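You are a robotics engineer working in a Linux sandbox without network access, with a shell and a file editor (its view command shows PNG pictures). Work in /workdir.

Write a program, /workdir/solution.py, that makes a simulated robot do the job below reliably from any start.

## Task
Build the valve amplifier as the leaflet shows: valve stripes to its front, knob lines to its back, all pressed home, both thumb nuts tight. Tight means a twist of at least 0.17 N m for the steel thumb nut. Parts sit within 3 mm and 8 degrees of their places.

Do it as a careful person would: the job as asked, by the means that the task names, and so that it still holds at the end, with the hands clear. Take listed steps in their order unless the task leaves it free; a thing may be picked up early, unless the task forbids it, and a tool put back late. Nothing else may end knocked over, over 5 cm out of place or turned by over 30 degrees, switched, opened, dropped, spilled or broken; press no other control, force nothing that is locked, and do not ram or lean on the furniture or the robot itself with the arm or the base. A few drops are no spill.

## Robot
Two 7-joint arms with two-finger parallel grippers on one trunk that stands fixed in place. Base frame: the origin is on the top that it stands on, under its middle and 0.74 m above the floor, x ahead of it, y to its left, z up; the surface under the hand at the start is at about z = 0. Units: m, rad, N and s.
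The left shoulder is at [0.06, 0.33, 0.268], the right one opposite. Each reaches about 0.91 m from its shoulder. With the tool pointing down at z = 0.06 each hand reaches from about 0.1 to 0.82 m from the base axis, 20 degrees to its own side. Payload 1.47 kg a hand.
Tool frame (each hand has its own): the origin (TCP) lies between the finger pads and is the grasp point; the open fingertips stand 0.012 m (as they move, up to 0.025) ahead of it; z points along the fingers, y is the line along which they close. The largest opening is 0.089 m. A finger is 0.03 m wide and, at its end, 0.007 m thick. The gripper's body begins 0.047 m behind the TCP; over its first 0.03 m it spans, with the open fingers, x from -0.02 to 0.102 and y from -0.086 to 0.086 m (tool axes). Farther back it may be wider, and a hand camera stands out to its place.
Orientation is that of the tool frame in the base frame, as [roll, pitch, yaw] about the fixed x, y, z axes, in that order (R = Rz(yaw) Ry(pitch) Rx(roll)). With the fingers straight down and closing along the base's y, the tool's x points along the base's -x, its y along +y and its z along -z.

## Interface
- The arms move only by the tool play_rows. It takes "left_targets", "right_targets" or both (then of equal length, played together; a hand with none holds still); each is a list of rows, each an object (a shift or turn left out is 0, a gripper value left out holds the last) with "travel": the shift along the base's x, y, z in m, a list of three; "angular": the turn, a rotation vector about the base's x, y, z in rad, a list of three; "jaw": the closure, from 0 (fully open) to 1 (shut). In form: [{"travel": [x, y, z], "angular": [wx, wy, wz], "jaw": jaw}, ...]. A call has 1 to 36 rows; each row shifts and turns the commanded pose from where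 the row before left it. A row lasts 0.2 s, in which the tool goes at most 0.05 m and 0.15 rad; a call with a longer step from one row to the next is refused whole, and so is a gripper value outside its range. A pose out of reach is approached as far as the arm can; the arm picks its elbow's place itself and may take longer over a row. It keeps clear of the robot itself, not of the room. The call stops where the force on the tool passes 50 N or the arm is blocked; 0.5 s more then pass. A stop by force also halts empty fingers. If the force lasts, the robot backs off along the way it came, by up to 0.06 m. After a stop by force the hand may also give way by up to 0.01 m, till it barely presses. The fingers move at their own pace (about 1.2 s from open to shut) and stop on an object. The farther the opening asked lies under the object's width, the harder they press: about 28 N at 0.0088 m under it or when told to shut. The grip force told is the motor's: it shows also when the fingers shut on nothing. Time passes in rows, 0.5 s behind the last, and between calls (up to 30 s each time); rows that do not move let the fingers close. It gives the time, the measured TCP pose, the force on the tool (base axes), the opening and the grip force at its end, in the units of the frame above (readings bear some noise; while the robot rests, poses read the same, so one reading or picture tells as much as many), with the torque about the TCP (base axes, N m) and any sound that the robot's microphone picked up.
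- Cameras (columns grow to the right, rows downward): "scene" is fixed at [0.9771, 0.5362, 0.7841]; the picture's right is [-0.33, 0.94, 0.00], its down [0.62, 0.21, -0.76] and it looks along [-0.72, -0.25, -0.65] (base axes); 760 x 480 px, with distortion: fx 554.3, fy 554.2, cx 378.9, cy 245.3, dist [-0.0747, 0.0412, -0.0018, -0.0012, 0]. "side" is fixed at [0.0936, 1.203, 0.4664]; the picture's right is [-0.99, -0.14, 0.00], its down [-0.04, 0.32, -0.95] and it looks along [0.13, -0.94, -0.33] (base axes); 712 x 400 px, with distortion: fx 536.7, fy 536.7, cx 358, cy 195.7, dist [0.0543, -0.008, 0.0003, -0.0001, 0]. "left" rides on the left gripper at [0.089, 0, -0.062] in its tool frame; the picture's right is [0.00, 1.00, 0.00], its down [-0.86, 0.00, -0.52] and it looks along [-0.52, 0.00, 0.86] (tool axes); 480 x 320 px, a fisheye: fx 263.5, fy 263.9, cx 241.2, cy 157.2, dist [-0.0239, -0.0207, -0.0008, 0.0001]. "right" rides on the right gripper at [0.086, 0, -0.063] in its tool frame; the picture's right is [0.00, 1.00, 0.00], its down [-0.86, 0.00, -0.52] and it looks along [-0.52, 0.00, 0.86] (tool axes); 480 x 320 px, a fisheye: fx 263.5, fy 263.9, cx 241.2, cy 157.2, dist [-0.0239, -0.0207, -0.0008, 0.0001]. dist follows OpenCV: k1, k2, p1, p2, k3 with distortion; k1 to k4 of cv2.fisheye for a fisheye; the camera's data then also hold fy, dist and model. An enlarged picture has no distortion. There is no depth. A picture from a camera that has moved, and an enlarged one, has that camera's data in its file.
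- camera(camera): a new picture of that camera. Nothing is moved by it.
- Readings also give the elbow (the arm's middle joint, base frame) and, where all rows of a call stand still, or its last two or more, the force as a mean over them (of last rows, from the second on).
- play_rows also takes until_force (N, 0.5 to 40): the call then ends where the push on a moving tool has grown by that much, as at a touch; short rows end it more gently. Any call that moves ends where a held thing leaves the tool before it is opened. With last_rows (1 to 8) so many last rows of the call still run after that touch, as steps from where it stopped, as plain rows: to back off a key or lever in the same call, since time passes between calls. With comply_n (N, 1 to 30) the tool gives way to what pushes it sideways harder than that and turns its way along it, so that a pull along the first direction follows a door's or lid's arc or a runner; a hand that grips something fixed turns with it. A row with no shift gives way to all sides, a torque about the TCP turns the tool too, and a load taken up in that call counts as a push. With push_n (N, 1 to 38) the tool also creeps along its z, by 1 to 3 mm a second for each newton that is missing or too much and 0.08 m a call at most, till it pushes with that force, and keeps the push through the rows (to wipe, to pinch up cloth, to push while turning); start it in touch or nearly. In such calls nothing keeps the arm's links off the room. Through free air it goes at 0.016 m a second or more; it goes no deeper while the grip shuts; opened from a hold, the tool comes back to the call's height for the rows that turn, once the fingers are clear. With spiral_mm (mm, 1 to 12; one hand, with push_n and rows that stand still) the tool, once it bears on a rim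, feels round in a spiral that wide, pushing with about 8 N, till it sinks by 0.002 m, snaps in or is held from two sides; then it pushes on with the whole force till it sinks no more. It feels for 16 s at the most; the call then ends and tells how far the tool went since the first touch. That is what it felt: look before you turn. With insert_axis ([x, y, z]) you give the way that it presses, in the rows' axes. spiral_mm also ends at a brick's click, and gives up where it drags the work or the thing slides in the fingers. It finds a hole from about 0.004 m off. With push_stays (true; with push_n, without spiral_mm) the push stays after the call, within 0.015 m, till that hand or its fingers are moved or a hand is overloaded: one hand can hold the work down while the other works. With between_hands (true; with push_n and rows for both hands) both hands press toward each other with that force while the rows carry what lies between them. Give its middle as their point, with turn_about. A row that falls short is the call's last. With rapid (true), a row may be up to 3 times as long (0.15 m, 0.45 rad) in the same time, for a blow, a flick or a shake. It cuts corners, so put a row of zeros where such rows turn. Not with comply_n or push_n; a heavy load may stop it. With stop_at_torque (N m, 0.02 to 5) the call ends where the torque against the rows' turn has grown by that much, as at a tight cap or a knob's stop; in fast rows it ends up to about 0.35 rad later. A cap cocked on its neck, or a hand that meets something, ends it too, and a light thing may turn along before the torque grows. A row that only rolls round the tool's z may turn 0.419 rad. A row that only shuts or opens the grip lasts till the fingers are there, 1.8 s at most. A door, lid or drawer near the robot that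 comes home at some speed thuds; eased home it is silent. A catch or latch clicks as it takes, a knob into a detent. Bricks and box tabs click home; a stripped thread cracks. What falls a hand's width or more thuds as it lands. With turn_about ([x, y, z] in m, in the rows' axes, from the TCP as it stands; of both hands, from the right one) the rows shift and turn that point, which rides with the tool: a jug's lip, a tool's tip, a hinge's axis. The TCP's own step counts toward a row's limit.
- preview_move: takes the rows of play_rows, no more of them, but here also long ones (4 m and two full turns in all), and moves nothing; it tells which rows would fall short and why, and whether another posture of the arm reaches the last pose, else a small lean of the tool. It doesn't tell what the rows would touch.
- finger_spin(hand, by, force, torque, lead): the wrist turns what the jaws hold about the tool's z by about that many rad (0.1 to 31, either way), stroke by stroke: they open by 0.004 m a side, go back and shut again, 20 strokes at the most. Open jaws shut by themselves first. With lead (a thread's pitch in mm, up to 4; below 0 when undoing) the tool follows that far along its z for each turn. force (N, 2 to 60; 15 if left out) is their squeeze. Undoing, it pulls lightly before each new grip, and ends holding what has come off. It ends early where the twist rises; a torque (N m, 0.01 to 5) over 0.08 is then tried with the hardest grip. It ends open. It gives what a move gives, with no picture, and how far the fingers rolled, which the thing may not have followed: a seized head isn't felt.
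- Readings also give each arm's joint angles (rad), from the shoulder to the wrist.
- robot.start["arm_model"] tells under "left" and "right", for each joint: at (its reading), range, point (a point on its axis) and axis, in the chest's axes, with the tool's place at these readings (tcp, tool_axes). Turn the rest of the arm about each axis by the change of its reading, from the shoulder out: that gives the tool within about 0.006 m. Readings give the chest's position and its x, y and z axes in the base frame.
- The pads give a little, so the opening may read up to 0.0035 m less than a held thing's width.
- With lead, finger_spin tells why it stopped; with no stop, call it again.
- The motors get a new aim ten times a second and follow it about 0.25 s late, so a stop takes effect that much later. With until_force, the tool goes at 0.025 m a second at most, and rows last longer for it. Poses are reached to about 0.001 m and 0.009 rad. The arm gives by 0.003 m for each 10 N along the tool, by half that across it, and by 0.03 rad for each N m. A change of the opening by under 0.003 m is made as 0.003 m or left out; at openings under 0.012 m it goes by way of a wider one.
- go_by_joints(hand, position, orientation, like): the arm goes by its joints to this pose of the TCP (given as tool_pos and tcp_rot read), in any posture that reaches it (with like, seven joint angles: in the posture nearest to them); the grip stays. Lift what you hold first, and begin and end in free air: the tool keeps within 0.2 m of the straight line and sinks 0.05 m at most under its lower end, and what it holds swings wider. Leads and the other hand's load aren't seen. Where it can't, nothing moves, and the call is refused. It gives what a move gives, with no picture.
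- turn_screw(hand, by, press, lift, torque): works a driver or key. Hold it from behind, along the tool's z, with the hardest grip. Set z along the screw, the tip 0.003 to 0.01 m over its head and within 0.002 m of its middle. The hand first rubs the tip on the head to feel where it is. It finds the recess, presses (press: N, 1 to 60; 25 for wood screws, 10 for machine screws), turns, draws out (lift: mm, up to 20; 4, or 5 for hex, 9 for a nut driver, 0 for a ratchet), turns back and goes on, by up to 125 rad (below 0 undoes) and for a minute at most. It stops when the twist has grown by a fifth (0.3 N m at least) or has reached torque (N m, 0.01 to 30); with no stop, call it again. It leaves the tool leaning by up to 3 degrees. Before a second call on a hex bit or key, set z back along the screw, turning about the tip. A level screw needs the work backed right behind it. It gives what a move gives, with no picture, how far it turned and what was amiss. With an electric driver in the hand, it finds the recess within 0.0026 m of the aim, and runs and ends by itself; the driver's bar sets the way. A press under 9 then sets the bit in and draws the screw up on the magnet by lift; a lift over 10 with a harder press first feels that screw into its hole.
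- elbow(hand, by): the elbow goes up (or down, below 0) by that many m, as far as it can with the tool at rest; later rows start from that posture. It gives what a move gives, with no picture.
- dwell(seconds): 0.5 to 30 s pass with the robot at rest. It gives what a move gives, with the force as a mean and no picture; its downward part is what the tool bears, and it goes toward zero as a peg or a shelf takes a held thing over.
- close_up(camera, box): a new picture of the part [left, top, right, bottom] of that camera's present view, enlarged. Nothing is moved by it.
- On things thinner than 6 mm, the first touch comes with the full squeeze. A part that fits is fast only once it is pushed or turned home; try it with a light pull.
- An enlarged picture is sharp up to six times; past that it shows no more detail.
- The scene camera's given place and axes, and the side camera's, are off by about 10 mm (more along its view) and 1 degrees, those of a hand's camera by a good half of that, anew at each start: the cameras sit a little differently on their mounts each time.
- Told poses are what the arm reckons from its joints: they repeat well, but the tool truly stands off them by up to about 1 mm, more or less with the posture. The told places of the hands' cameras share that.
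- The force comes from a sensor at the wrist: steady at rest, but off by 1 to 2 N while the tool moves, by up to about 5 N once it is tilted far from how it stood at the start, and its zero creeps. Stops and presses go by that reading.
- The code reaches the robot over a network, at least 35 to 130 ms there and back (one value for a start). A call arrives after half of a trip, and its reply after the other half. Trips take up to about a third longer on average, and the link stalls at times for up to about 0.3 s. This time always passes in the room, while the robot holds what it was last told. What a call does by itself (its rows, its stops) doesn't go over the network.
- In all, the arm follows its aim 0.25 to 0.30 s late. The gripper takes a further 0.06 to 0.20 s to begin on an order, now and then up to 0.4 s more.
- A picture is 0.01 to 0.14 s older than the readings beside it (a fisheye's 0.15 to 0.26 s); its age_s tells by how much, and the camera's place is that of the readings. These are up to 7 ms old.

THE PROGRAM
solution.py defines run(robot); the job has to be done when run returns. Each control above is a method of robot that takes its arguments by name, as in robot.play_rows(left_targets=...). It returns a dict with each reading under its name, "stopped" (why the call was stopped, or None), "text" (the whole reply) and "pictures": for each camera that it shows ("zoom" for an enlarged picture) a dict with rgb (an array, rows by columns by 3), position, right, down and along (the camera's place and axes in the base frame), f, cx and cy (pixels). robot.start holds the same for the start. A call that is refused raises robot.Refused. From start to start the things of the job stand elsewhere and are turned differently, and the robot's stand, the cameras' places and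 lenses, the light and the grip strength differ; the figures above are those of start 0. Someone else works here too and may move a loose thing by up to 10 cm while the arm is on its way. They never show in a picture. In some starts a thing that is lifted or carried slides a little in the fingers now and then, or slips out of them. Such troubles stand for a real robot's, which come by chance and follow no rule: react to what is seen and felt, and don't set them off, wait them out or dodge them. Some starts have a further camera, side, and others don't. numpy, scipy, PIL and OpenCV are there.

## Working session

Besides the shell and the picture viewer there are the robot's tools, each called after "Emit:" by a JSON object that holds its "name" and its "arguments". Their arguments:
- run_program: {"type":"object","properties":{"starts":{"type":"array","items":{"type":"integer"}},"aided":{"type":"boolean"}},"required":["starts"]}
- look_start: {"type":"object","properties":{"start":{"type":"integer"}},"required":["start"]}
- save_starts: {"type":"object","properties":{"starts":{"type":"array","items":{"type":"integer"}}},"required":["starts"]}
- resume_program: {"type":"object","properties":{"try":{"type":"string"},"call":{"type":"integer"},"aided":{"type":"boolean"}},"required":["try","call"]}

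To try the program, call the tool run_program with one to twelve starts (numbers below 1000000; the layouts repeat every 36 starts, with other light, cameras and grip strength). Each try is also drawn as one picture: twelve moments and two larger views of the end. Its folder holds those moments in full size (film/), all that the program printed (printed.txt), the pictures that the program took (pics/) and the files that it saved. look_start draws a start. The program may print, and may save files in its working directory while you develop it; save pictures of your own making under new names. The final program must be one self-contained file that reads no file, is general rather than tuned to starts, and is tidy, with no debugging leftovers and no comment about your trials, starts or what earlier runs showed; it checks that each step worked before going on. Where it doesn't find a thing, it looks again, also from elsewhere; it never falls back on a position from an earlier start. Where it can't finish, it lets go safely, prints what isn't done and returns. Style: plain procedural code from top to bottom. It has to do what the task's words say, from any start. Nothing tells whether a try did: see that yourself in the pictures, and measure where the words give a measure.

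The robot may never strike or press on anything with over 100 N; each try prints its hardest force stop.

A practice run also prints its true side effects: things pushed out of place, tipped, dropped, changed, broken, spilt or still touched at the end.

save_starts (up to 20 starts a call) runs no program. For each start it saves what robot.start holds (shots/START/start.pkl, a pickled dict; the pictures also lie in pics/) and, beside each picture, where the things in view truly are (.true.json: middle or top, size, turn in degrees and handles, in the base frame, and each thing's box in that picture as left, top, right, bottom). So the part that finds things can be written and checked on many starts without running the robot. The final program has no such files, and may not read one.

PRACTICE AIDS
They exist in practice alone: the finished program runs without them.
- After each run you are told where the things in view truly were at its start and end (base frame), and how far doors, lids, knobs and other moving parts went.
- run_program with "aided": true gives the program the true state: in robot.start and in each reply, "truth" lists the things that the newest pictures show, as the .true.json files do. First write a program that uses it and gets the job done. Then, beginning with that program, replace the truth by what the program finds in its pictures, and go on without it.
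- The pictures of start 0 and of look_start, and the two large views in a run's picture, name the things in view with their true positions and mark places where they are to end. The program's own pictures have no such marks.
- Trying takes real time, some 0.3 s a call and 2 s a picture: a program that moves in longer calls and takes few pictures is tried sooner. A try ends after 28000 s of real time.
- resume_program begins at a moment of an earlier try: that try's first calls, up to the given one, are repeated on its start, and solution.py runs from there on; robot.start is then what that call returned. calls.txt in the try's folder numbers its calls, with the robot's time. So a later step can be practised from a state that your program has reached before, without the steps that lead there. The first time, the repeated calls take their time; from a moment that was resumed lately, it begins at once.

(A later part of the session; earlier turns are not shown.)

```bash
cd /workdir; ls; ls src runs; wc -l src/*.py *.py; cat src/a_core.py
```

```text
ba.py
base.py
data.py
ev.py
feat.py
learn.py
mont.py
off.py
p.sh
pics
prep.py
runs
shots
solution.py
src
start0
t1.py
tab.py
trims.pkl
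v
runs:
003_start1
004_start1
005_start1
006_start1
007_start1
008_start1
009_start1
010_start1
011_start1
012_start1
013_start40
013_start41
014_start40
015_start36
015_start38
015_start39
015_start42
015_start43
015_start51
015_start52
015_start55
015_start57
015_start60
015_start62
015_start70
016_start1

src:
a_core.py
aided.py
b_vision.py
dev.py
models.py
probe1.py
  482 src/a_core.py
  159 src/aided.py
  268 src/b_vision.py
   35 src/dev.py
   58 src/models.py
   42 src/probe1.py
   57 ba.py
  109 base.py
   24 data.py
   20 ev.py
   49 feat.py
   45 learn.py
   15 mont.py
   21 off.py
   18 prep.py
  559 solution.py
   17 t1.py
   18 tab.py
 1996 total
"""Builds the valve amplifier in the leaflet's order, guided by the hand cameras and by touch."""
from types import SimpleNamespace

import cv2
import numpy as np
from scipy.optimize import least_squares
from scipy.spatial.transform import Rotation

HANDS = ("left", "right")
UP = np.array([0.0, 0.0, 1.0])
OPEN = 0.0889
CAMERA_TILT = 0.544

# The chassis frame lies on the table under the middle socket, x along the sockets, y to the back.
# A part's frame lies in the middle of its foot, z along its axis, and ends parallel to the chassis.
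DECK = 0.052
SOCKET_TOP = 0.065
SOCKETS = (-0.104, -0.052, 0.0, 0.052, 0.104)
FRONT_ROW = -0.062
POSTS = (-0.145, 0.145)
POST_TOP = 0.169
BOARD = 0.009

# height, radius: outer size; width: between the fingers; grip: the TCP's height over the foot;
# entry: how far over its seat the part first meets the chassis.
PARTS = {
    "knob": dict(height=0.018, radius=0.0135, width=0.0215, grip=0.029, entry=0.012),
    "cap": dict(height=0.018, radius=0.0105, width=0.0207, grip=0.0275, entry=0.010),
    "short": dict(height=0.074, radius=0.016, width=0.0281, grip=0.064, entry=0.013),
    "tall": dict(height=0.090, radius=0.016, width=0.0293, grip=0.078, entry=0.013),
    "fat": dict(height=0.096, radius=0.019, width=0.037, grip=0.078, entry=0.013),
    "shield": dict(height=0.066, radius=0.0195, width=0.0384, grip=0.054, entry=0.076),
    "guard": dict(height=0.012, radius=0.022, width=0.0441, grip=0.019, entry=0.015),
    "nut": dict(height=0.017, radius=0.0125, width=0.0246, grip=0.029, entry=0.006),
}
VALVES = ("short", "tall", "fat")

STEPS = (
    ("GAIN knob", "knob", (SOCKETS[0], FRONT_ROW, 0.055)),
    ("TONE knob", "knob", (SOCKETS[1], FRONT_ROW, 0.055)),
    ("VOLUME knob", "knob", (SOCKETS[2], FRONT_ROW, 0.055)),
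    ("lamp cap", "cap", (0.078, FRONT_ROW, 0.055)),
    ("first short valve", "short", (SOCKETS[0], 0.0, 0.053)),
    ("second short valve", "short", (SOCKETS[1], 0.0, 0.053)),
    ("first shield", "shield", (SOCKETS[0], 0.0, DECK)),
    ("second shield", "shield", (SOCKETS[1], 0.0, DECK)),
    ("first tall valve", "tall", (SOCKETS[2], 0.0, 0.053)),
    ("second tall valve", "tall", (SOCKETS[3], 0.0, 0.053)),
    ("fat valve", "fat", (SOCKETS[4], 0.0, 0.053)),
    ("valve guard", "guard", (0.0, 0.0, 0.155)),
    ("left thumb nut", "nut", (POSTS[0], 0.0, 0.164)),
    ("right thumb nut", "nut", (POSTS[1], 0.0, 0.164)),
)

S = SimpleNamespace()


class Setback(Exception):
    """A step did not go as planned and has to be begun again."""


# ---------------------------------------------------------------- geometry

def wrap(angle):
    return (angle + np.pi) % (2 * np.pi) - np.pi


def turn(vector):
    return Rotation.from_rotvec(vector).as_matrix()


def unit(v):
    return v / (np.linalg.norm(v, axis=-1, keepdims=True) + 1e-12)


def heading(v):
    return np.arctan2(v[1], v[0])


def compass(angle):
    return np.array([np.cos(angle), np.sin(angle), 0.0])


def orient(psi, lean=0.0):
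    """Tool axes with the fingers down and the camera toward psi; a lean above 0 lifts the camera."""
    return turn(UP * psi) @ np.diag([1.0, -1.0, -1.0]) @ turn([0.0, lean, 0.0])


def thing(kind, p, R, **more):
    return dict(kind=kind, p=np.array(p, float), R=np.array(R, float), **more)


def place_of(frame, local):
    return frame["p"] + np.asarray(local) @ frame["R"].T


def middle(part):
    return place_of(part, UP * PARTS[part["kind"]]["height"] / 2)


def apart(a, b):
    return np.linalg.norm((a - b)[..., :2], axis=-1)


# ---------------------------------------------------------------- the arms

def begin(robot):
    S.robot, S.now = robot, robot.start
    S.arms = robot.start["arm_model"]
    S.chest = np.array(robot.start["chest position"])
    S.shoulder = {h: S.chest + S.arms[h]["point"][0] for h in HANDS}
    S.aim = {h: tool(h) for h in HANDS}
    S.lens, S.mount, S.trim = {}, {}, {}
    for hand in HANDS:
        picture = robot.start["pictures"][hand]
        p, R = tool(hand)
        S.lens[hand] = picture
        S.mount[hand] = ((picture["position"] - p) @ R, R.T @ axes_of(picture))
        S.trim[hand] = np.zeros(6)
    S.calibrated, S.parked = set(), set()
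    S.chassis = S.leaflet = None
    S.loose, S.fitted = [], []
    S.held = {h: None for h in HANDS}


def act(control, **arguments):
    try:
        reply = getattr(S.robot, control)(**arguments)
    except S.robot.Refused as refusal:
        raise Setback(f"{control} was refused: {refusal}")
    if "left_tool_pos" in reply:
        S.now = reply
    return reply


def tool(hand):
    return (np.array(S.now[hand + "_tool_pos"]),
            Rotation.from_euler("xyz", S.now[hand + "_tcp_rot"]).as_matrix())


def opening(hand):
    return S.now[hand + "_gripper_width"]


def side(hand):
    return 1.0 if hand == "left" else -1.0


def other(hand):
    return HANDS[1 - HANDS.index(hand)]


def bearing(hand, p):
    return heading(p - S.shoulder[hand])


def wrist_turn(hand, p, psi):
    return wrap(psi - bearing(hand, p))


def attitude(hand):
    """The present heading, counted on as the wrist is wound, and the present lean."""
    p, R = S.aim[hand]
    wound = bearing(hand, p) + side(hand) * S.now[hand + "_joint angles"][6]
    psi = heading(R[:, 1]) + np.pi / 2
    return wound + wrap(psi - wound), np.arctan2(R[:, 2] @ compass(psi), -R[2, 2])


def forward(hand, q):
    arm = S.arms[hand]
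    R, shift, axes, points = np.eye(3), S.chest, [], []
    for axis, point, change in zip(np.array(arm["axis"]), np.array(arm["point"]), q - arm["at"]):
        axes.append(R @ axis)
        points.append(R @ point + shift)
        joint = turn(axis * change)
        shift, R = shift + R @ (point - joint @ point), R @ joint
    p = R @ arm["tcp"] + shift
    return p, R @ np.array(arm["tool_axes"]).T, np.vstack([np.cross(axes, p - points).T, np.transpose(axes)])


def posture(hand, p, psi, lean):
    """Joint angles for a pose with the elbow up, and whether they reach it."""
    q = np.array([-side(hand) * bearing(hand, p), 0, 0, 1.5, 0, 1.5, side(hand) * wrist_turn(hand, p, psi)])
    low, high = np.array(S.arms[hand]["range"]).T
    goal = orient(psi, lean)
    for _ in range(40):
        at, R, jacobian = forward(hand, q)
        miss = np.r_[p - at, Rotation.from_matrix(goal @ R.T).as_rotvec()]
        if np.linalg.norm(miss) < 1e-3:
            return q, True
        jacobian[:, 2] *= 0.2
        step = jacobian.T @ np.linalg.solve(jacobian @ jacobian.T + 1e-4 * np.eye(6), miss) * [1, 1, 0.2, 1, 1, 1, 1]
        q = np.clip(q + step * min(1.0, 0.4 / abs(step).max()), low + 0.05, high - 0.05)
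    return q, False


def play(hand, rows, **options):
    """Plays rows and keeps track of the commanded pose."""
    p, R = S.aim[hand]
    for row in rows:
        p, R = p + row.get("travel", 0.0), turn(row.get("angular", np.zeros(3))) @ R
    reply = act("play_rows", **{hand + "_targets": rows}, **options)
    at, axes = tool(hand)
    astray = np.linalg.norm(at - p) > 0.0025 or Rotation.from_matrix(axes @ R.T).magnitude() > 0.02
    S.aim[hand] = (at, axes) if reply["stopped"] or astray or "push_n" in options else (p, R)
    return reply


def closure(width):
    return float(np.clip(1 - width / OPEN, 0, 1))


def set_fingers(hand, width):
    return play(hand, [{"jaw": closure(width)}])


def rest(hand, rows=2):
    return play(hand, [{}] * rows)


def poses_between(hand, start, goals, pace):
    """Poses, one a row, from start through the goals (p, psi, lean), easing in and out of each leg."""
    p0, psi0, lean0 = start
    poses = []
    for p, psi, lean in goals:
        psi = bearing(hand, p) + wrist_turn(hand, p, psi)
        span = max(np.linalg.norm(p - p0) / pace, np.hypot(psi - psi0, lean - lean0) / 0.14)
        count = int(np.ceil(span + min(span, 1.0)))
        steps = np.minimum(np.minimum(np.arange(count) + 1, count - np.arange(count)), 2)
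        for s in np.cumsum(steps) / max(steps.sum(), 1):
            poses.append((p0 + s * (p - p0), psi0 + s * (psi - psi0), lean0 + s * (lean - lean0)))
        p0, psi0, lean0 = p, psi, lean
    return poses


def rows_through(hand, poses):
    p0, R0 = S.aim[hand]
    rows = []
    for p, psi, lean in poses:
        R = orient(psi, lean)
        angular = Rotation.from_matrix(R @ R0.T).as_rotvec()
        parts = int(max(np.linalg.norm(p - p0) / 0.0499, np.linalg.norm(angular) / 0.1499)) + 1
        rows += [{"travel": ((p - p0) / parts).tolist(), "angular": (angular / parts).tolist()}] * parts
        p0, R0 = p, R
    return rows


def move(hand, goals, pace=0.045, width=None, settle=True):
    """Moves along straight legs and makes sure of the arrival."""
    S.parked.discard(hand)
    p, psi, lean = goals[-1]
    for _ in range(2):
        rows = rows_through(hand, poses_between(hand, (S.aim[hand][0], *attitude(hand)), goals, pace))
        rows += [{}] * (2 if settle or not rows else 0)
        if width is not None:
            rows[0] = dict(rows[0], jaw=closure(width))
        for first in range(0, len(rows), 36):
            reply = play(hand, rows[first:first + 36])
            if reply["stopped"] or "out of reach" in reply["text"]:
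                raise Setback(f"the {hand} hand could not go on: {reply['stopped'] or 'out of reach'}")
        at, R = tool(hand)
        if np.linalg.norm(at - p) < 0.003 and Rotation.from_matrix(R @ orient(psi, lean).T).magnitude() < 0.03:
            return
        goals = goals[-1:]
    raise Setback(f"the {hand} hand fell short")


def rise(hand, height, pace=0.045):
    p = S.aim[hand][0]
    if p[2] < height - 0.001:
        move(hand, [(np.r_[p[:2], height], *attitude(hand))], pace, settle=False)


def feel_along(hand, shift, force=3.0, step=0.002):
    """Moves until it touches something; tells whether it did."""
    count = int(np.clip(np.ceil(np.linalg.norm(shift) / step), 1, 36))
    return bool(play(hand, [{"travel": (shift / count).tolist()}] * count, until_force=force)["stopped"])


def swing(hand, p, psi, lean=0.0):
    """Goes high above the table by the joints, which also sets the elbow upright."""
    rise(hand, 0.3)
    act("go_by_joints", hand=hand, position=[float(v) for v in p], like=posture(hand, p, psi, lean)[0].tolist(),
        orientation=Rotation.from_matrix(orient(psi, lean)).as_euler("xyz").tolist())
    S.aim[hand] = tool(hand)
    S.parked.discard(hand)


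def park(hand):
    if hand not in S.parked:
        azimuth = side(hand) * 1.45
        swing(hand, S.shoulder[hand] + 0.4 * compass(azimuth) + 0.06 * UP, azimuth)
        S.parked.add(hand)


def take_turn(hand):
    """Only one arm is over the work at a time."""
    park(other(hand))


# ---------------------------------------------------------------- keeping clear

def hand_boxes(width):
    """The gripper as boxes (low and high corners) in the tool frame, for y above 0."""
    tip = fingertip(width)
    w = width / 2
    knuckle = np.interp(width, [0, 0.029, 0.049, OPEN], [0.050, 0.065, 0.073, 0.086])
    return np.array([
        [[-0.016, w, tip - 0.040], [0.016, w + 0.007, tip]],
        [[-0.009, w, tip - 0.045], [0.009, w + 0.014, tip - 0.009]],
        [[-0.015, w, tip - 0.065], [0.015, w + 0.021, tip - 0.040]],
        [[-0.009, 0, tip - 0.090], [0.009, (w + 0.021 + knuckle) / 2, tip - 0.050]],
        [[-0.009, 0, tip - 0.110], [0.009, knuckle, tip - 0.058]],
        [[-0.026, 0, -0.100], [0.028, 0.052, -0.042]],
        [[-0.038, 0, -0.200], [0.038, 0.054, -0.090]],
        [[-0.055, 0, -0.300], [0.055, 0.060, -0.160]],
        [[-0.056, 0, -0.125], [0.000, 0.018, -0.075]],
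        [[0.070, 0, -0.105], [0.110, 0.016, -0.060]],
        [[0.030, 0, -0.125], [0.090, 0.008, -0.085]]])


def fingertip(width):
    return np.interp(width, [0, 0.03, 0.05, 0.07, OPEN], [0.025, 0.0245, 0.0225, 0.0185, 0.012])


def block(low, high, step=0.006):
    """Points on the top and sides of a box."""
    axes = [np.linspace(a, b, int((b - a) / step) + 2) for a, b in zip(low, high)]
    points = np.stack(np.meshgrid(*axes), -1).reshape(-1, 3)
    return points[(points == high).any(1) | (points[:, :2] == low[:2]).any(1)]


def column(x, y, radius, low, high, step=0.006):
    """Points on an upright cylinder."""
    around = np.linspace(0, 2 * np.pi, max(8, int(7 * radius / step)), endpoint=False)
    rings = [(radius, z) for z in np.linspace(low, high, int((high - low) / step) + 2)]
    rings += [(r, z) for r in np.arange(0, radius, 1.5 * step) for z in (low, high)]
    return np.vstack([np.c_[x + r * np.cos(around), y + r * np.sin(around), around * 0 + z] for r, z in rings])


def build_hulls():
    hulls = {kind: column(0, 0, part["radius"], 0, part["height"]) for kind, part in PARTS.items()}
    hulls["guard"] = np.vstack([block([-0.16, -0.022, 0], [0.16, 0.022, 0.003]),
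                                block([-0.125, -0.022, 0], [0.125, 0.022, 0.012])])
    hulls["chassis"] = np.vstack(
        [block([-0.16, -0.095, 0], [0.16, 0.095, DECK], 0.008),
         block([-0.107, 0.046, DECK], [-0.033, 0.095, 0.105]), block([0.024, 0.046, DECK], [0.112, 0.095, 0.105]),
         column(0.13, FRONT_ROW, 0.012, DECK, 0.078), column(0.078, FRONT_ROW, 0.005, DECK, 0.065)]
        + [column(x, 0, 0.017, DECK, SOCKET_TOP) for x in SOCKETS]
        + [column(x, FRONT_ROW, 0.003, DECK, 0.066) for x in SOCKETS[:3]]
        + [column(x, 0, 0.006, DECK, 0.155, 0.004) for x in POSTS]
        + [column(x, 0, 0.003, 0.155, POST_TOP, 0.004) for x in POSTS])
    across, along = (v.ravel() for v in np.meshgrid(np.linspace(-0.21, 0.21, 43), np.linspace(0, 1, 33)))
    hulls["leaflet"] = np.c_[across, along * 0.175, along * 0.265]
    hulls["shoulder"] = np.vstack([column(0, 0, 0.062, 0, 0.17, 0.01), column(0, 0, 0.07, 0.17, 0.34, 0.01)])
    return hulls


HULLS = build_hulls()


def obstacles(but=()):
    """Points on everything known to stand on the table."""
    things = [S.chassis, S.leaflet] + S.loose + [seated(kind, seat) for _, kind, seat in S.fitted]
    clouds = [place_of(t, HULLS[t["kind"]]) for t in things if t and not any(t is b for b in but)]
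    posts = [HULLS["shoulder"] + np.r_[p[:2], 0] for p in (*S.shoulder.values(), S.chest)]
    return np.vstack(clouds + posts).astype(np.float32)


def seated(kind, seat):
    return thing(kind, place_of(S.chassis, seat), S.chassis["R"])


def clearance(cloud, p, psi, lean, width, load=None):
    """The least gap between the cloud and the hand with its load; 0.03 m counts as plenty."""
    R = orient(psi, lean)
    local = (cloud[apart(cloud, p) < (0.2 if abs(lean) < 0.2 else 0.34)] - p) @ R
    local[:, 1] = abs(local[:, 1])
    boxes = hand_boxes(width)
    if load:
        hull = place_of(load, HULLS[load["kind"]])
        boxes = np.r_[boxes, [[hull.min(0), hull.max(0)]]]
    local = local[((local > boxes[:, 0].min(0) - 0.03) & (local < boxes[:, 1].max(0) + 0.03)).all(1)]
    boxes[:, 0, 1] = np.where(boxes[:, 0, 1] > 0, boxes[:, 0, 1], -1.0)
    beyond = np.maximum(boxes[:, None, 0] - local, local - boxes[:, None, 1])
    gaps = np.linalg.norm(np.maximum(beyond, 0), axis=2) + np.minimum(beyond.max(2), 0)
    return gaps.min(initial=0.03)


def travel(hand, p, psi, lean=0.0, width=None, but=()):
    """Goes up, across and down to a pose, no higher than it takes to clear everything."""
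    take_turn(hand)
    load = S.held[hand]
    if load is None and (hand in S.parked or abs(S.now[hand + "_joint angles"][2]) > 0.9):
        swing(hand, np.r_[p[:2], max(p[2], 0.32)], psi, lean)
    cloud = obstacles(but)
    here = S.aim[hand][0]
    now = attitude(hand)
    span = max(opening(hand), width or 0)
    for height in np.arange(min(max(here[2], p[2]), 0.36), 0.37, 0.015):
        start, end = np.r_[here[:2], max(height, here[2])], np.r_[p[:2], max(height, p[2])]
        if here[2] > p[2] + 0.03 and height < here[2] + 0.001:
            end[2] = (here[2] + p[2]) / 2
        poses = poses_between(hand, (start, *now), [(end, psi, lean)], 0.015)
        need = min(0.012, clearance(cloud, start, *now, span, load) - 0.001,
                   clearance(cloud, end, psi, lean, span, load) - 0.001)
        if all(clearance(cloud, *pose, span, load) >= max(need, 0.004) for pose in poses):
            break
    move(hand, [(start, *now), (end, psi, lean), (p, psi, lean)], width=width)


def strain(hand, p, psi):
    """How awkward an upright pose is for an arm: 0 is easy, 1 is at its limit."""
    out = apart(p, S.shoulder[hand])
    limit = 0.076 + np.sqrt(max(0.652 ** 2 - (p[2] + 0.247 - S.shoulder[hand][2]) ** 2, 0))
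    return max(0.0, (out - limit + 0.1) / 0.08, (0.22 - out) / 0.09, (abs(wrist_turn(hand, p, psi)) - 2.4) / 0.5,
               (0.33 - apart(p, S.shoulder[other(hand)])) / 0.08)


# ---------------------------------------------------------------- the hand cameras

def axes_of(picture):
    return np.c_[picture["right"], picture["down"], picture["along"]]


def trimmed(p, R, trim):
    return p + R @ trim[:3], R @ turn(trim[3:])


def camera_at(hand, p, R):
    """The hand's camera, as a picture without pixels, with the tool at this pose."""
    offset, axes = S.mount[hand]
    at, axes = trimmed(p + R @ offset, R @ axes, S.trim[hand])
    lens = S.lens[hand]
    return dict(at=at, axes=axes, f=lens["f"], fy=lens["fy"], cx=lens["cx"], cy=lens["cy"], dist=lens["dist"])


def project(view, points):
    d = (points - view["at"].astype(points.dtype)) @ view["axes"].astype(points.dtype)
    if view["dist"] is None:
        scale = 1 / np.maximum(d[..., 2], 1e-3)
    else:
        r = np.hypot(d[..., 0], d[..., 1]) + 1e-9
        t = np.arctan2(r, d[..., 2])
        k = [float(v) for v in view["dist"]]
        tt = np.minimum(t * t, 1.7)
        scale = t * (1 + tt * (k[0] + tt * (k[1] + tt * (k[2] + tt * k[3])))) / r
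    return np.stack([view["f"] * scale * d[..., 0] + view["cx"], view["fy"] * scale * d[..., 1] + view["cy"]], -1)


def snapshot(hand, box=None):
    """A picture of the hand's camera, or of a part of its view."""
    if box is None:
        picture = act("camera", camera=hand)["pictures"][hand]
    else:
        picture = act("close_up", camera=hand, box=[int(v) for v in box])["pictures"]["zoom"]
    told = (np.array(picture["position"]), axes_of(picture))
    at, axes = trimmed(*told, S.trim[hand])
    R = told[1] @ S.mount[hand][1].T
    return dict(at=at, axes=axes, told=told, hand=hand, rgb=picture["rgb"], opening=opening(hand),
                tool=dict(p=told[0] - R @ S.mount[hand][0], R=R), f=float(picture["f"]),
                fy=float(picture.get("fy", picture["f"])), cx=float(picture["cx"]), cy=float(picture["cy"]),
                dist=picture["dist"] if box is None else None)


def zoom(hand, points, margin):
    """An enlarged picture that takes in the points and a margin round them."""
    view = camera_at(hand, *tool(hand))
    points = np.atleast_2d(points)
    uv = project(view, points)
    height, width = S.lens[hand]["rgb"].shape[:2]
    pad = view["f"] * margin / np.linalg.norm(points - view["at"], axis=1).min()
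    half = np.clip(np.ptp(uv, axis=0).max() / 2 + pad, 36, height / 2 - 1)
    centre = np.clip((uv.min(0) + uv.max(0)) / 2, half, [width - half, height - half])
    return snapshot(hand, np.r_[centre - half, centre + half])


def viewpoint(hand, target, psi, distance, lean=CAMERA_TILT):
    """Where the TCP has to be for the camera to look at the target."""
    R = orient(psi, lean)
    offset, axes = S.mount[hand]
    return target - R @ (axes[:, 2] * distance + offset)
```

```bash
cd /workdir; cat src/b_vision.py; cat src/models.py
```

```text
# ---------------------------------------------------------------- outlines
# An outline is an array of short strokes, each a point on an edge and a second one just along it.

def strokes(points, directions):
    return np.stack([points, points + 1e-4 * unit(directions)], -2)


def ring(x, y, z, radius, step=0.0008):
    angles = np.linspace(0, 2 * np.pi, max(10, int(2 * np.pi * radius / step)), endpoint=False)
    out = np.c_[np.cos(angles), np.sin(angles), 0 * angles]
    return strokes(np.array([x, y, z]) + radius * out, np.cross(UP, out))


def line(a, b, step=0.0015):
    a, b = np.array(a), np.array(b)
    count = int(np.linalg.norm(b - a) / step) + 1
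    return strokes(a + np.outer((np.arange(count) + 0.5) / count, b - a), b - a)


def frame_lines(x0, x1, y0, y1, z, step=0.0015):
    corners = [(x0, y0, z), (x1, y0, z), (x1, y1, z), (x0, y1, z)]
    return np.vstack([line(corners[k - 1], corners[k], step) for k in range(4)])


def lathe(profile):
    """Points and normals on a grid over a turned surface, given as (z, r) from the foot up."""
    corners = np.array(profile)
    rows = []
    for a, b in zip(corners[:-1], corners[1:]):
        normal = unit(np.array([a[1] - b[1], b[0] - a[0]]))
        rows += [np.r_[point, normal] for point in np.linspace(a, b, int(np.linalg.norm(b - a) / 0.001) + 2)]
    z, r, up, out = np.array(rows).T[..., None, None]
    angles = np.linspace(0, 2 * np.pi, 72, endpoint=False)
    radial = np.c_[np.cos(angles), np.sin(angles), 0 * angles]
    return r * radial + z * UP, out * radial + up * UP


def silhouette(surface, eye):
    points, normals = surface
    facing = ((eye - points) * normals).sum(-1)
    found = []
    for axis in (0, 1):
        beyond = np.roll(facing, -1, axis)
        crossing = facing * beyond < 0
        crossing[-1] &= axis == 1
        share = (facing[crossing] / (facing - beyond)[crossing])[:, None]
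        p, n = (v[crossing] + share * (np.roll(v, -1, axis)[crossing] - v[crossing]) for v in surface)
        found.append(strokes(p, np.cross(n, eye - p)))
    return np.vstack(found)


def outline(kind, eye):
    """The edges of a thing that show from a point, in the thing's own frame."""
    edges = EDGES[kind]
    if kind not in PROFILES:
        return edges
    edges = np.vstack([edges] + [silhouette(surface, eye) for surface in SURFACES[kind]])
    edges = edges[np.hypot(edges[:, 0, 0], edges[:, 0, 1]) > 0.002]
    ray = edges[:, :1] + unit(eye - edges[:, :1]) * np.array([1, 2, 4, 7, 11, 16, 24, 34])[:, None] * 1e-3
    z, r = np.array(PROFILES[kind]).T
    inside = np.hypot(ray[..., 0], ray[..., 1]) < np.interp(ray[..., 2], z, r, 0, 0) - 0.0003
    return edges[~inside.any(1)]


def local(frame, points):
    return (points - frame["p"]) @ frame["R"]


def visible_edges(view, part, spacing=4.0, shifts=None):
    """The part's outline in a view, thinned to a stroke every few pixels, less what is hidden."""
    edges = outline(part["kind"], local(part, view["at"]))
    edges = edges[np.random.default_rng(0).permutation(len(edges))]
    points = place_of(part, edges[:, 0])
    uv = project(view, points)
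    height, width = view["rgb"].shape[:2]
    border = 3 if shifts is None else -np.abs(shifts).max() / pixel_size(view, part["p"])
    keep = ((uv > border) & (uv < [width - 1 - border, height - 1 - border])).all(1)
    for corners in view.get("screens", ()):
        keep &= ~behind(view, corners, points, uv)
    cells = (uv[keep] // spacing) @ [1, 10000]
    return edges[keep][np.sort(np.unique(cells, return_index=True)[1])]


def behind(view, corners, points, uv):
    """Which points are hidden by the convex solid with these corners."""
    hull = cv2.convexHull(np.clip(project(view, corners), -3000, 3000).astype(np.float32), clockwise=False)[:, 0]
    sides = unit(np.roll(hull, -1, 0) - hull)
    depth = (sides[:, 0] * (uv[:, None, 1] - hull[:, 1]) - sides[:, 1] * (uv[:, None, 0] - hull[:, 0])).min(1)
    return (depth > -2) & (np.linalg.norm(points - view["at"], axis=1)
                           > np.linalg.norm(corners - view["at"], axis=1).min())


# ---------------------------------------------------------------- fitting outlines to pictures

def edge_field(view):
    """For each pixel the doubled direction across its edge, as long as the edge is clear (0 to 1)."""
    if "field" not in view:
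        image = cv2.GaussianBlur(view["rgb"].astype(np.float32), (0, 0), 1.0)
        gx, gy = cv2.Sobel(image, -1, 1, 0) / 8, cv2.Sobel(image, -1, 0, 1) / 8
        doubled = np.dstack([(gx * gx - gy * gy).sum(2), (2 * gx * gy).sum(2)])
        doubled = cv2.GaussianBlur(doubled, (0, 0), 0.6)
        energy = np.linalg.norm(doubled, axis=2)
        slope = np.sqrt(energy)
        ridge = np.maximum(slope - 0.8 * cv2.GaussianBlur(slope, (0, 0), 3), 0)
        floor = 1.2 * np.quantile(slope, 0.3) + 0.004 * image.mean(2)
        clarity = ridge / (cv2.dilate(ridge, np.ones((3, 3))) + floor)
        view["field"] = doubled * (clarity / (energy + 1e-9))[..., None]
    return view["field"]


def pixels_at(image, uv):
    uv = uv.astype(np.float32)
    return cv2.remap(image, uv[..., 0], uv[..., 1], cv2.INTER_LINEAR, borderMode=cv2.BORDER_REPLICATE)


def in_picture(view, part, edges):
    """Where strokes fall in a picture, and the directions across them."""
    uv = project(view, place_of(part, edges))
    along = unit(uv[:, 1] - uv[:, 0])
    return uv[:, 0], np.c_[-along[:, 1], along[:, 0]]


def responses(view, uv, across, offsets):
    """How clearly an edge runs the way of each stroke, at offsets across it."""
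    field = pixels_at(edge_field(view), uv[:, None] + offsets[:, None] * across[:, None])
    doubled = np.c_[across[:, 0] ** 2 - across[:, 1] ** 2, 2 * across[:, 0] * across[:, 1]]
    return np.maximum(3 * (field * doubled[:, None]).sum(2) - 2 * np.linalg.norm(field, axis=2), 0)


def pixel_size(view, p):
    return np.linalg.norm(p - view["at"]) / view["f"]


def refine(scene, spread, reach):
    """Finds the parameters that draw outlines onto edges; scene(x) lists the (view, thing) pairs."""
    spread = np.array(spread, float)
    x = np.zeros(len(spread))
    for round_ in range(12):
        pairs = scene(x * spread)
        nudged = [scene((x + 1e-3 * e) * spread) for e in np.eye(len(x))]
        if round_ % 4 == 0:
            outlines = [visible_edges(view, part) for view, part in pairs]
        normal, pull = np.eye(len(x)), -x
        for k, ((view, part), edges) in enumerate(zip(pairs, outlines)):
            if len(edges) < 8:
                continue
            uv, across = in_picture(view, part, edges)
            width = np.clip(reach * 0.75 ** round_ / pixel_size(view, part["p"]), 1.3, 20)
            offsets = np.arange(-int(2.5 * width), int(2.5 * width) + 1.0)
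            votes = responses(view, uv, across, offsets) ** 2 * np.exp(-0.5 * (offsets / width) ** 2)
            total = votes.sum(1) + 1e-6
            weight = total / (total + 0.4) / (1.5 * width) ** 2
            slopes = np.array([((project(n[k][0], place_of(n[k][1], edges[:, 0])) - uv) * across).sum(1)
                               for n in nudged]) / 1e-3
            normal += (slopes * weight) @ slopes.T
            pull += (slopes * weight) @ (votes @ offsets / total) * 1.3
        x = x + np.linalg.solve(normal, pull)
    return x * spread


def agreement(view, part):
    """The share of the part's outline that the picture bears out."""
    edges = visible_edges(view, part)
    if len(edges) < 20:
        return 0.0
    uv, across = in_picture(view, part, edges)
    slack = max(1.0, 0.0003 / pixel_size(view, part["p"]))
    return float(responses(view, uv, across, np.linspace(-slack, slack, 5)).max(1).mean())


def shifted(part, shift, rotation=(0, 0, 0)):
    """The part moved, and turned about its middle."""
    R = turn(rotation)
    pivot = middle(part) if part["kind"] in PARTS else part["p"]
    return dict(part, p=pivot + R @ (part["p"] - pivot) + shift, R=R @ part["R"])


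def likeness_maps(view, slack):
    """For eight directions: how much more than others it has an edge within slack pixels."""
    if view.get("slack") != slack:
        field = cv2.GaussianBlur(edge_field(view), (0, 0), 0.8)
        length = np.linalg.norm(field, axis=2)
        disc = cv2.getStructuringElement(cv2.MORPH_ELLIPSE, (2 * slack + 1, 2 * slack + 1))
        maps = np.array([cv2.dilate(np.maximum(2 * field @ compass(a)[:2].astype(np.float32) - length, 0), disc)
                         for a in np.arange(8) * np.pi / 4])
        maps = np.array([cv2.GaussianBlur(m, (0, 0), 0.6 * slack) for m in maps - maps.mean(0)])
        maps[:, [0, -1]] = maps[:, :, [0, -1]] = 0
        view["maps"], view["slack"] = maps, slack
    return view["maps"]


def likeness(view, part, shifts, slack, count=80):
    """How well the part's outline lies on edges after each of the shifts."""
    edges = visible_edges(view, part, 3.0, shifts)[:count]
    if len(edges) < 12:
        return np.zeros(len(shifts))
    across = in_picture(view, part, edges)[1]
    maps = likeness_maps(view, slack)
    height, width = maps.shape[1:]
    direction = np.round(heading(across.T) * 8 / np.pi).astype(int) % 8
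    uv = project(view, place_of(part, edges[:, 0]).astype(np.float32) + shifts[:, None].astype(np.float32)) + 0.5
    u, v = np.clip(uv[..., 0], 0, width - 1).astype(int), np.clip(uv[..., 1], 0, height - 1).astype(int)
    return maps.take((direction * height + v) * width + u).mean(1)


def grid(reach, step, axes=np.eye(3)[:2]):
    ticks = np.arange(-reach, reach + step / 2, step)
    return np.stack(np.meshgrid(ticks, ticks), -1).reshape(-1, 2) @ axes


def peaks(scores, places, count, gap):
    """The indices of the best scores whose places lie apart."""
    scores, found = np.array(scores), []
    while len(found) < count and scores.max(initial=0) > 0:
        found.append(scores.argmax())
        scores[np.linalg.norm(places - places[found[-1]], axis=1) < gap] = 0
    return found


def fit(view, part, spread, reach):
    """Refines a pose; spread tells how far it may be off along and round the base's axes."""
    x = refine(lambda x: [(view, shifted(part, x[:3], x[3:]))], np.maximum(spread, 1e-6), reach)
    part = shifted(part, x[:3], x[3:])
    return dict(part, score=agreement(view, part))


def locate(view, guesses, reach, spread, tries=3):
    """The best fit within reach of any of the guessed poses."""
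    step = max(reach / 14, 0.0006)
    shifts = grid(reach, step)
    slack = int(np.clip(round(step / pixel_size(view, guesses[0]["p"])), 2, 8))
    scores = np.concatenate([likeness(view, guess, shifts, slack, 120) for guess in guesses])
    poses = [(guess, shift) for guess in guesses for shift in shifts]
    places = np.vstack([np.c_[shifts + guess["p"], np.tile(0.02 * guess["R"][:, 2], (len(shifts), 1))]
                        for guess in guesses])
    fits = [fit(view, shifted(*poses[k]), spread, 1.5 * step) for k in peaks(scores, places, tries, 3 * step)]
    return max(fits, key=lambda part: part["score"], default=dict(guesses[0], score=0.0))


def retrimmed(view, trim):
    at, axes = trimmed(*view["told"], trim)
    return dict(view, at=at, axes=axes)


def solve_trim(sightings):
    """How the camera truly sits on the hand, and where the chassis stands, from its fits in several views."""
    anchors = np.array([[x, y, z] for x in (-0.05, 0.05) for y, z in ((0.01, SOCKET_TOP), (FRONT_ROW, DECK))])
    spread = np.r_[[0.006] * 3, [0.01] * 3, 0.05, 0.05, 0.0005, 0.1, ([0.0004] * 3 + [0.0015] * 3) * len(sightings)]

    def misfit(scaled):
        x = scaled * spread
        points = place_of(shifted(S.chassis, x[6:9], UP * x[9]), anchors)
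        gaps = [project(retrimmed(view, x[:6] + wobble), points) - project(view, place_of(seen, anchors))
                for (view, seen), wobble in zip(sightings, x[10:].reshape(-1, 6))]
        return np.r_[np.ravel(gaps) / 0.4, scaled]

    x = least_squares(misfit, np.zeros(len(spread))).x * spread
    return x[:6], shifted(S.chassis, x[6:9] * [1, 1, 0], UP * x[9])


def hand_screens(view):
    """The corners of the boxes of the hand that can hide things from its camera."""
    corners = np.array([[i, j, k] for i in (0, 1) for j in (0, 1) for k in (0, 1)])
    boxes = hand_boxes(view["opening"])[:4]
    return [place_of(view["tool"], (low + corners * (high - low)) * [1, sign, 1])
            for low, high in boxes for sign in (-1, 1)]


def dome(z, radius, height):
    return [(z + height * np.sin(a), radius * np.cos(a)) for a in np.linspace(0, np.pi / 2, 7)]


def chassis_edges(D):
    edges = []
    for k in range(-2, 3):
        x = k * .052
        edges += [ring(x, 0, SOCKET_TOP, D['hole']), ring(x, 0, SOCKET_TOP - D['rimz'], D['rim'], 0.0015)]
        edges += [ring(x + D['pc'] * np.cos(a), D['pc'] * np.sin(a), SOCKET_TOP, D['pin']) for a in np.pi / 8 + np.arange(8) * np.pi / 4]
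        edges += [frame_lines(x - .002, x + .002, -D['key1'], -D['key0'], SOCKET_TOP, .001)]
    for x in (D['d0'], D['d1'], D['d2']):
        for a in np.radians(np.arange(-45, 226, 27)):
            for s in (-D['tickw'], D['tickw']):
                c = np.array([x, D['row'], D['deck']]) + s * compass(a + np.pi / 2)
                edges += [line(c + .015 * compass(a), c + .0172 * compass(a), .001)]
    edges += [ring(D['px'], D['py'], D['pz'], D['pr'])]
    edges += [frame_lines(-D['L'], D['L'], -D['W'], D['W'], D['Z'], .004)]
    for x in (-D['post'], D['post']):
        edges += [ring(x, 0, D['sh'], D['shr']), ring(x, 0, D['pt'], D['ptr'])]
    return np.vstack(edges)
DIM = dict(chassis=dict(hole=.00444, rim=.01642, rimz=.0004, pc=.00872, pin=.00163, key0=.011, key1=.016, d0=-.105, d1=-.052, d2=0.001, row=-.062, deck=.0522, tickw=.0005,
    px=.078, py=-.062, pz=.0547, pr=.0113, L=.1596, W=.0945, Z=.0498, post=.145, sh=.155, shr=.0055, pt=.169, ptr=.0025),
    knob=dict(sr=.0133, sz=.003, br=.011, tr=.0107, h=.018),
    cap=dict(r=.0104, z1=.008, r2=.0093, z3=.0135, r3=.008, tr=.005, h=.018),
    nut=dict(cr=.007, cz=.005, r=.012, tr=.0117, h=.017, hr=.0032),
    shield=dict(r=.0193, h=.066, ir=.0178, z1=.008, z2=.056),
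    short=dict(br=.016, b0=.012, b1=.030, gr=.014, gz=.062, gh=.012, dr=.013, dz=.062, dh=.011, m0=.038, m1=.058, mr=.0115),
    tall=dict(br=.016, b0=.012, b1=.032, gr=.0147, gz=.078, gh=.012, dr=.0135, dz=.078, dh=.011, m0=.040, m1=.073, mr=.012),
    fat=dict(br=.016, b0=.012, b1=.032, gr=.0135, gz=.084, gh=.012, dr=.0125, dz=.084, dh=.011, m0=.040, m1=.079, mr=.0115, fz=.060, fr=.019, nz=.076, g0=.014),
    guard=dict(L=.16, W=.022, t=.003, fl=.125, fh=.012, fw=.0195, hr=.0105, er=.0045, e=.145, pitch=.052))
PROFILES, SURFACES, EDGES = {}, {}, {}
def rebuild(kind):
    D = SimpleNamespace(**DIM[kind]); glass = None
    if kind == 'chassis': EDGES[kind] = chassis_edges(DIM[kind]); return
    if kind == 'guard':
        E = [ring(k * D.pitch, 0, D.t, D.hr) for k in range(-2, 3)] + [ring(s * D.e, 0, D.t, D.er) for s in (-1, 1)]
        for s in (-1, 1):
            E += [line([s * D.L, -D.W, D.t], [s * D.L, D.W, D.t]), line([-D.fl, s * D.W, D.fh], [D.fl, s * D.W, D.fh], .003)]
            for u in (-1, 1): E += [line([u * D.fl, s * D.W, D.t], [u * D.L, s * D.W, D.t])]
        EDGES[kind] = np.vstack(E); return
    if kind == 'knob':
        P = [(0, 0), (0, D.sr), (D.sz, D.sr), (D.sz + .0003, D.br), (D.h, D.tr), (D.h, 0)]; rings = [(0, D.sr), (D.sz, D.sr), (D.h, D.tr)]
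    elif kind == 'cap':
        P = [(0, 0), (0, D.r), (D.z1, D.r), (D.z1 + .0001, D.r2), (D.z3, D.r3), (D.h, D.tr), (D.h, 0)]; rings = [(0, D.r), (D.z1, D.r), (D.z1, D.r2), (D.h, D.tr)]
    elif kind == 'nut':
        P = [(0, 0), (0, D.cr), (D.cz - .0001, D.cr), (D.cz, D.r), (D.h - .0005, D.r), (D.h, D.tr), (D.h, 0)]; rings = [(0, D.cr), (D.cz, D.r), (D.h, D.tr), (D.h, D.hr), (0, D.hr)]
    elif kind == 'shield':
        P = [(0, 0), (0, D.r), (D.h, D.r), (D.h, 0)]; rings = [(0, D.r), (D.h, D.r), (D.h, D.ir), (0, D.ir), (D.z1, D.r), (D.z2, D.r)]
    else:
        P = [(D.b0, 0), (D.b0, D.br), (D.b1, D.br), (D.b1, 0), (D.dz, 0)] + dome(D.dz, D.dr, D.dh)
        rings = [(D.b0, D.br), (D.b1, D.br), (D.m0, D.mr), (D.m1, D.mr), (D.dz, D.dr)]
        glass = [(D.b1, D.gr)] + dome(D.gz, D.gr, D.gh) if kind != 'fat' else [(D.b1, D.g0), (D.fz, D.fr), (D.nz, D.gr)] + dome(D.gz, D.gr, D.gh)
    PROFILES[kind] = P; SURFACES[kind] = [lathe(P)] + ([lathe(glass)] if glass else [])
    EDGES[kind] = np.vstack([ring(0, 0, z, r) for z, r in rings])
for k in DIM: rebuild(k)
```

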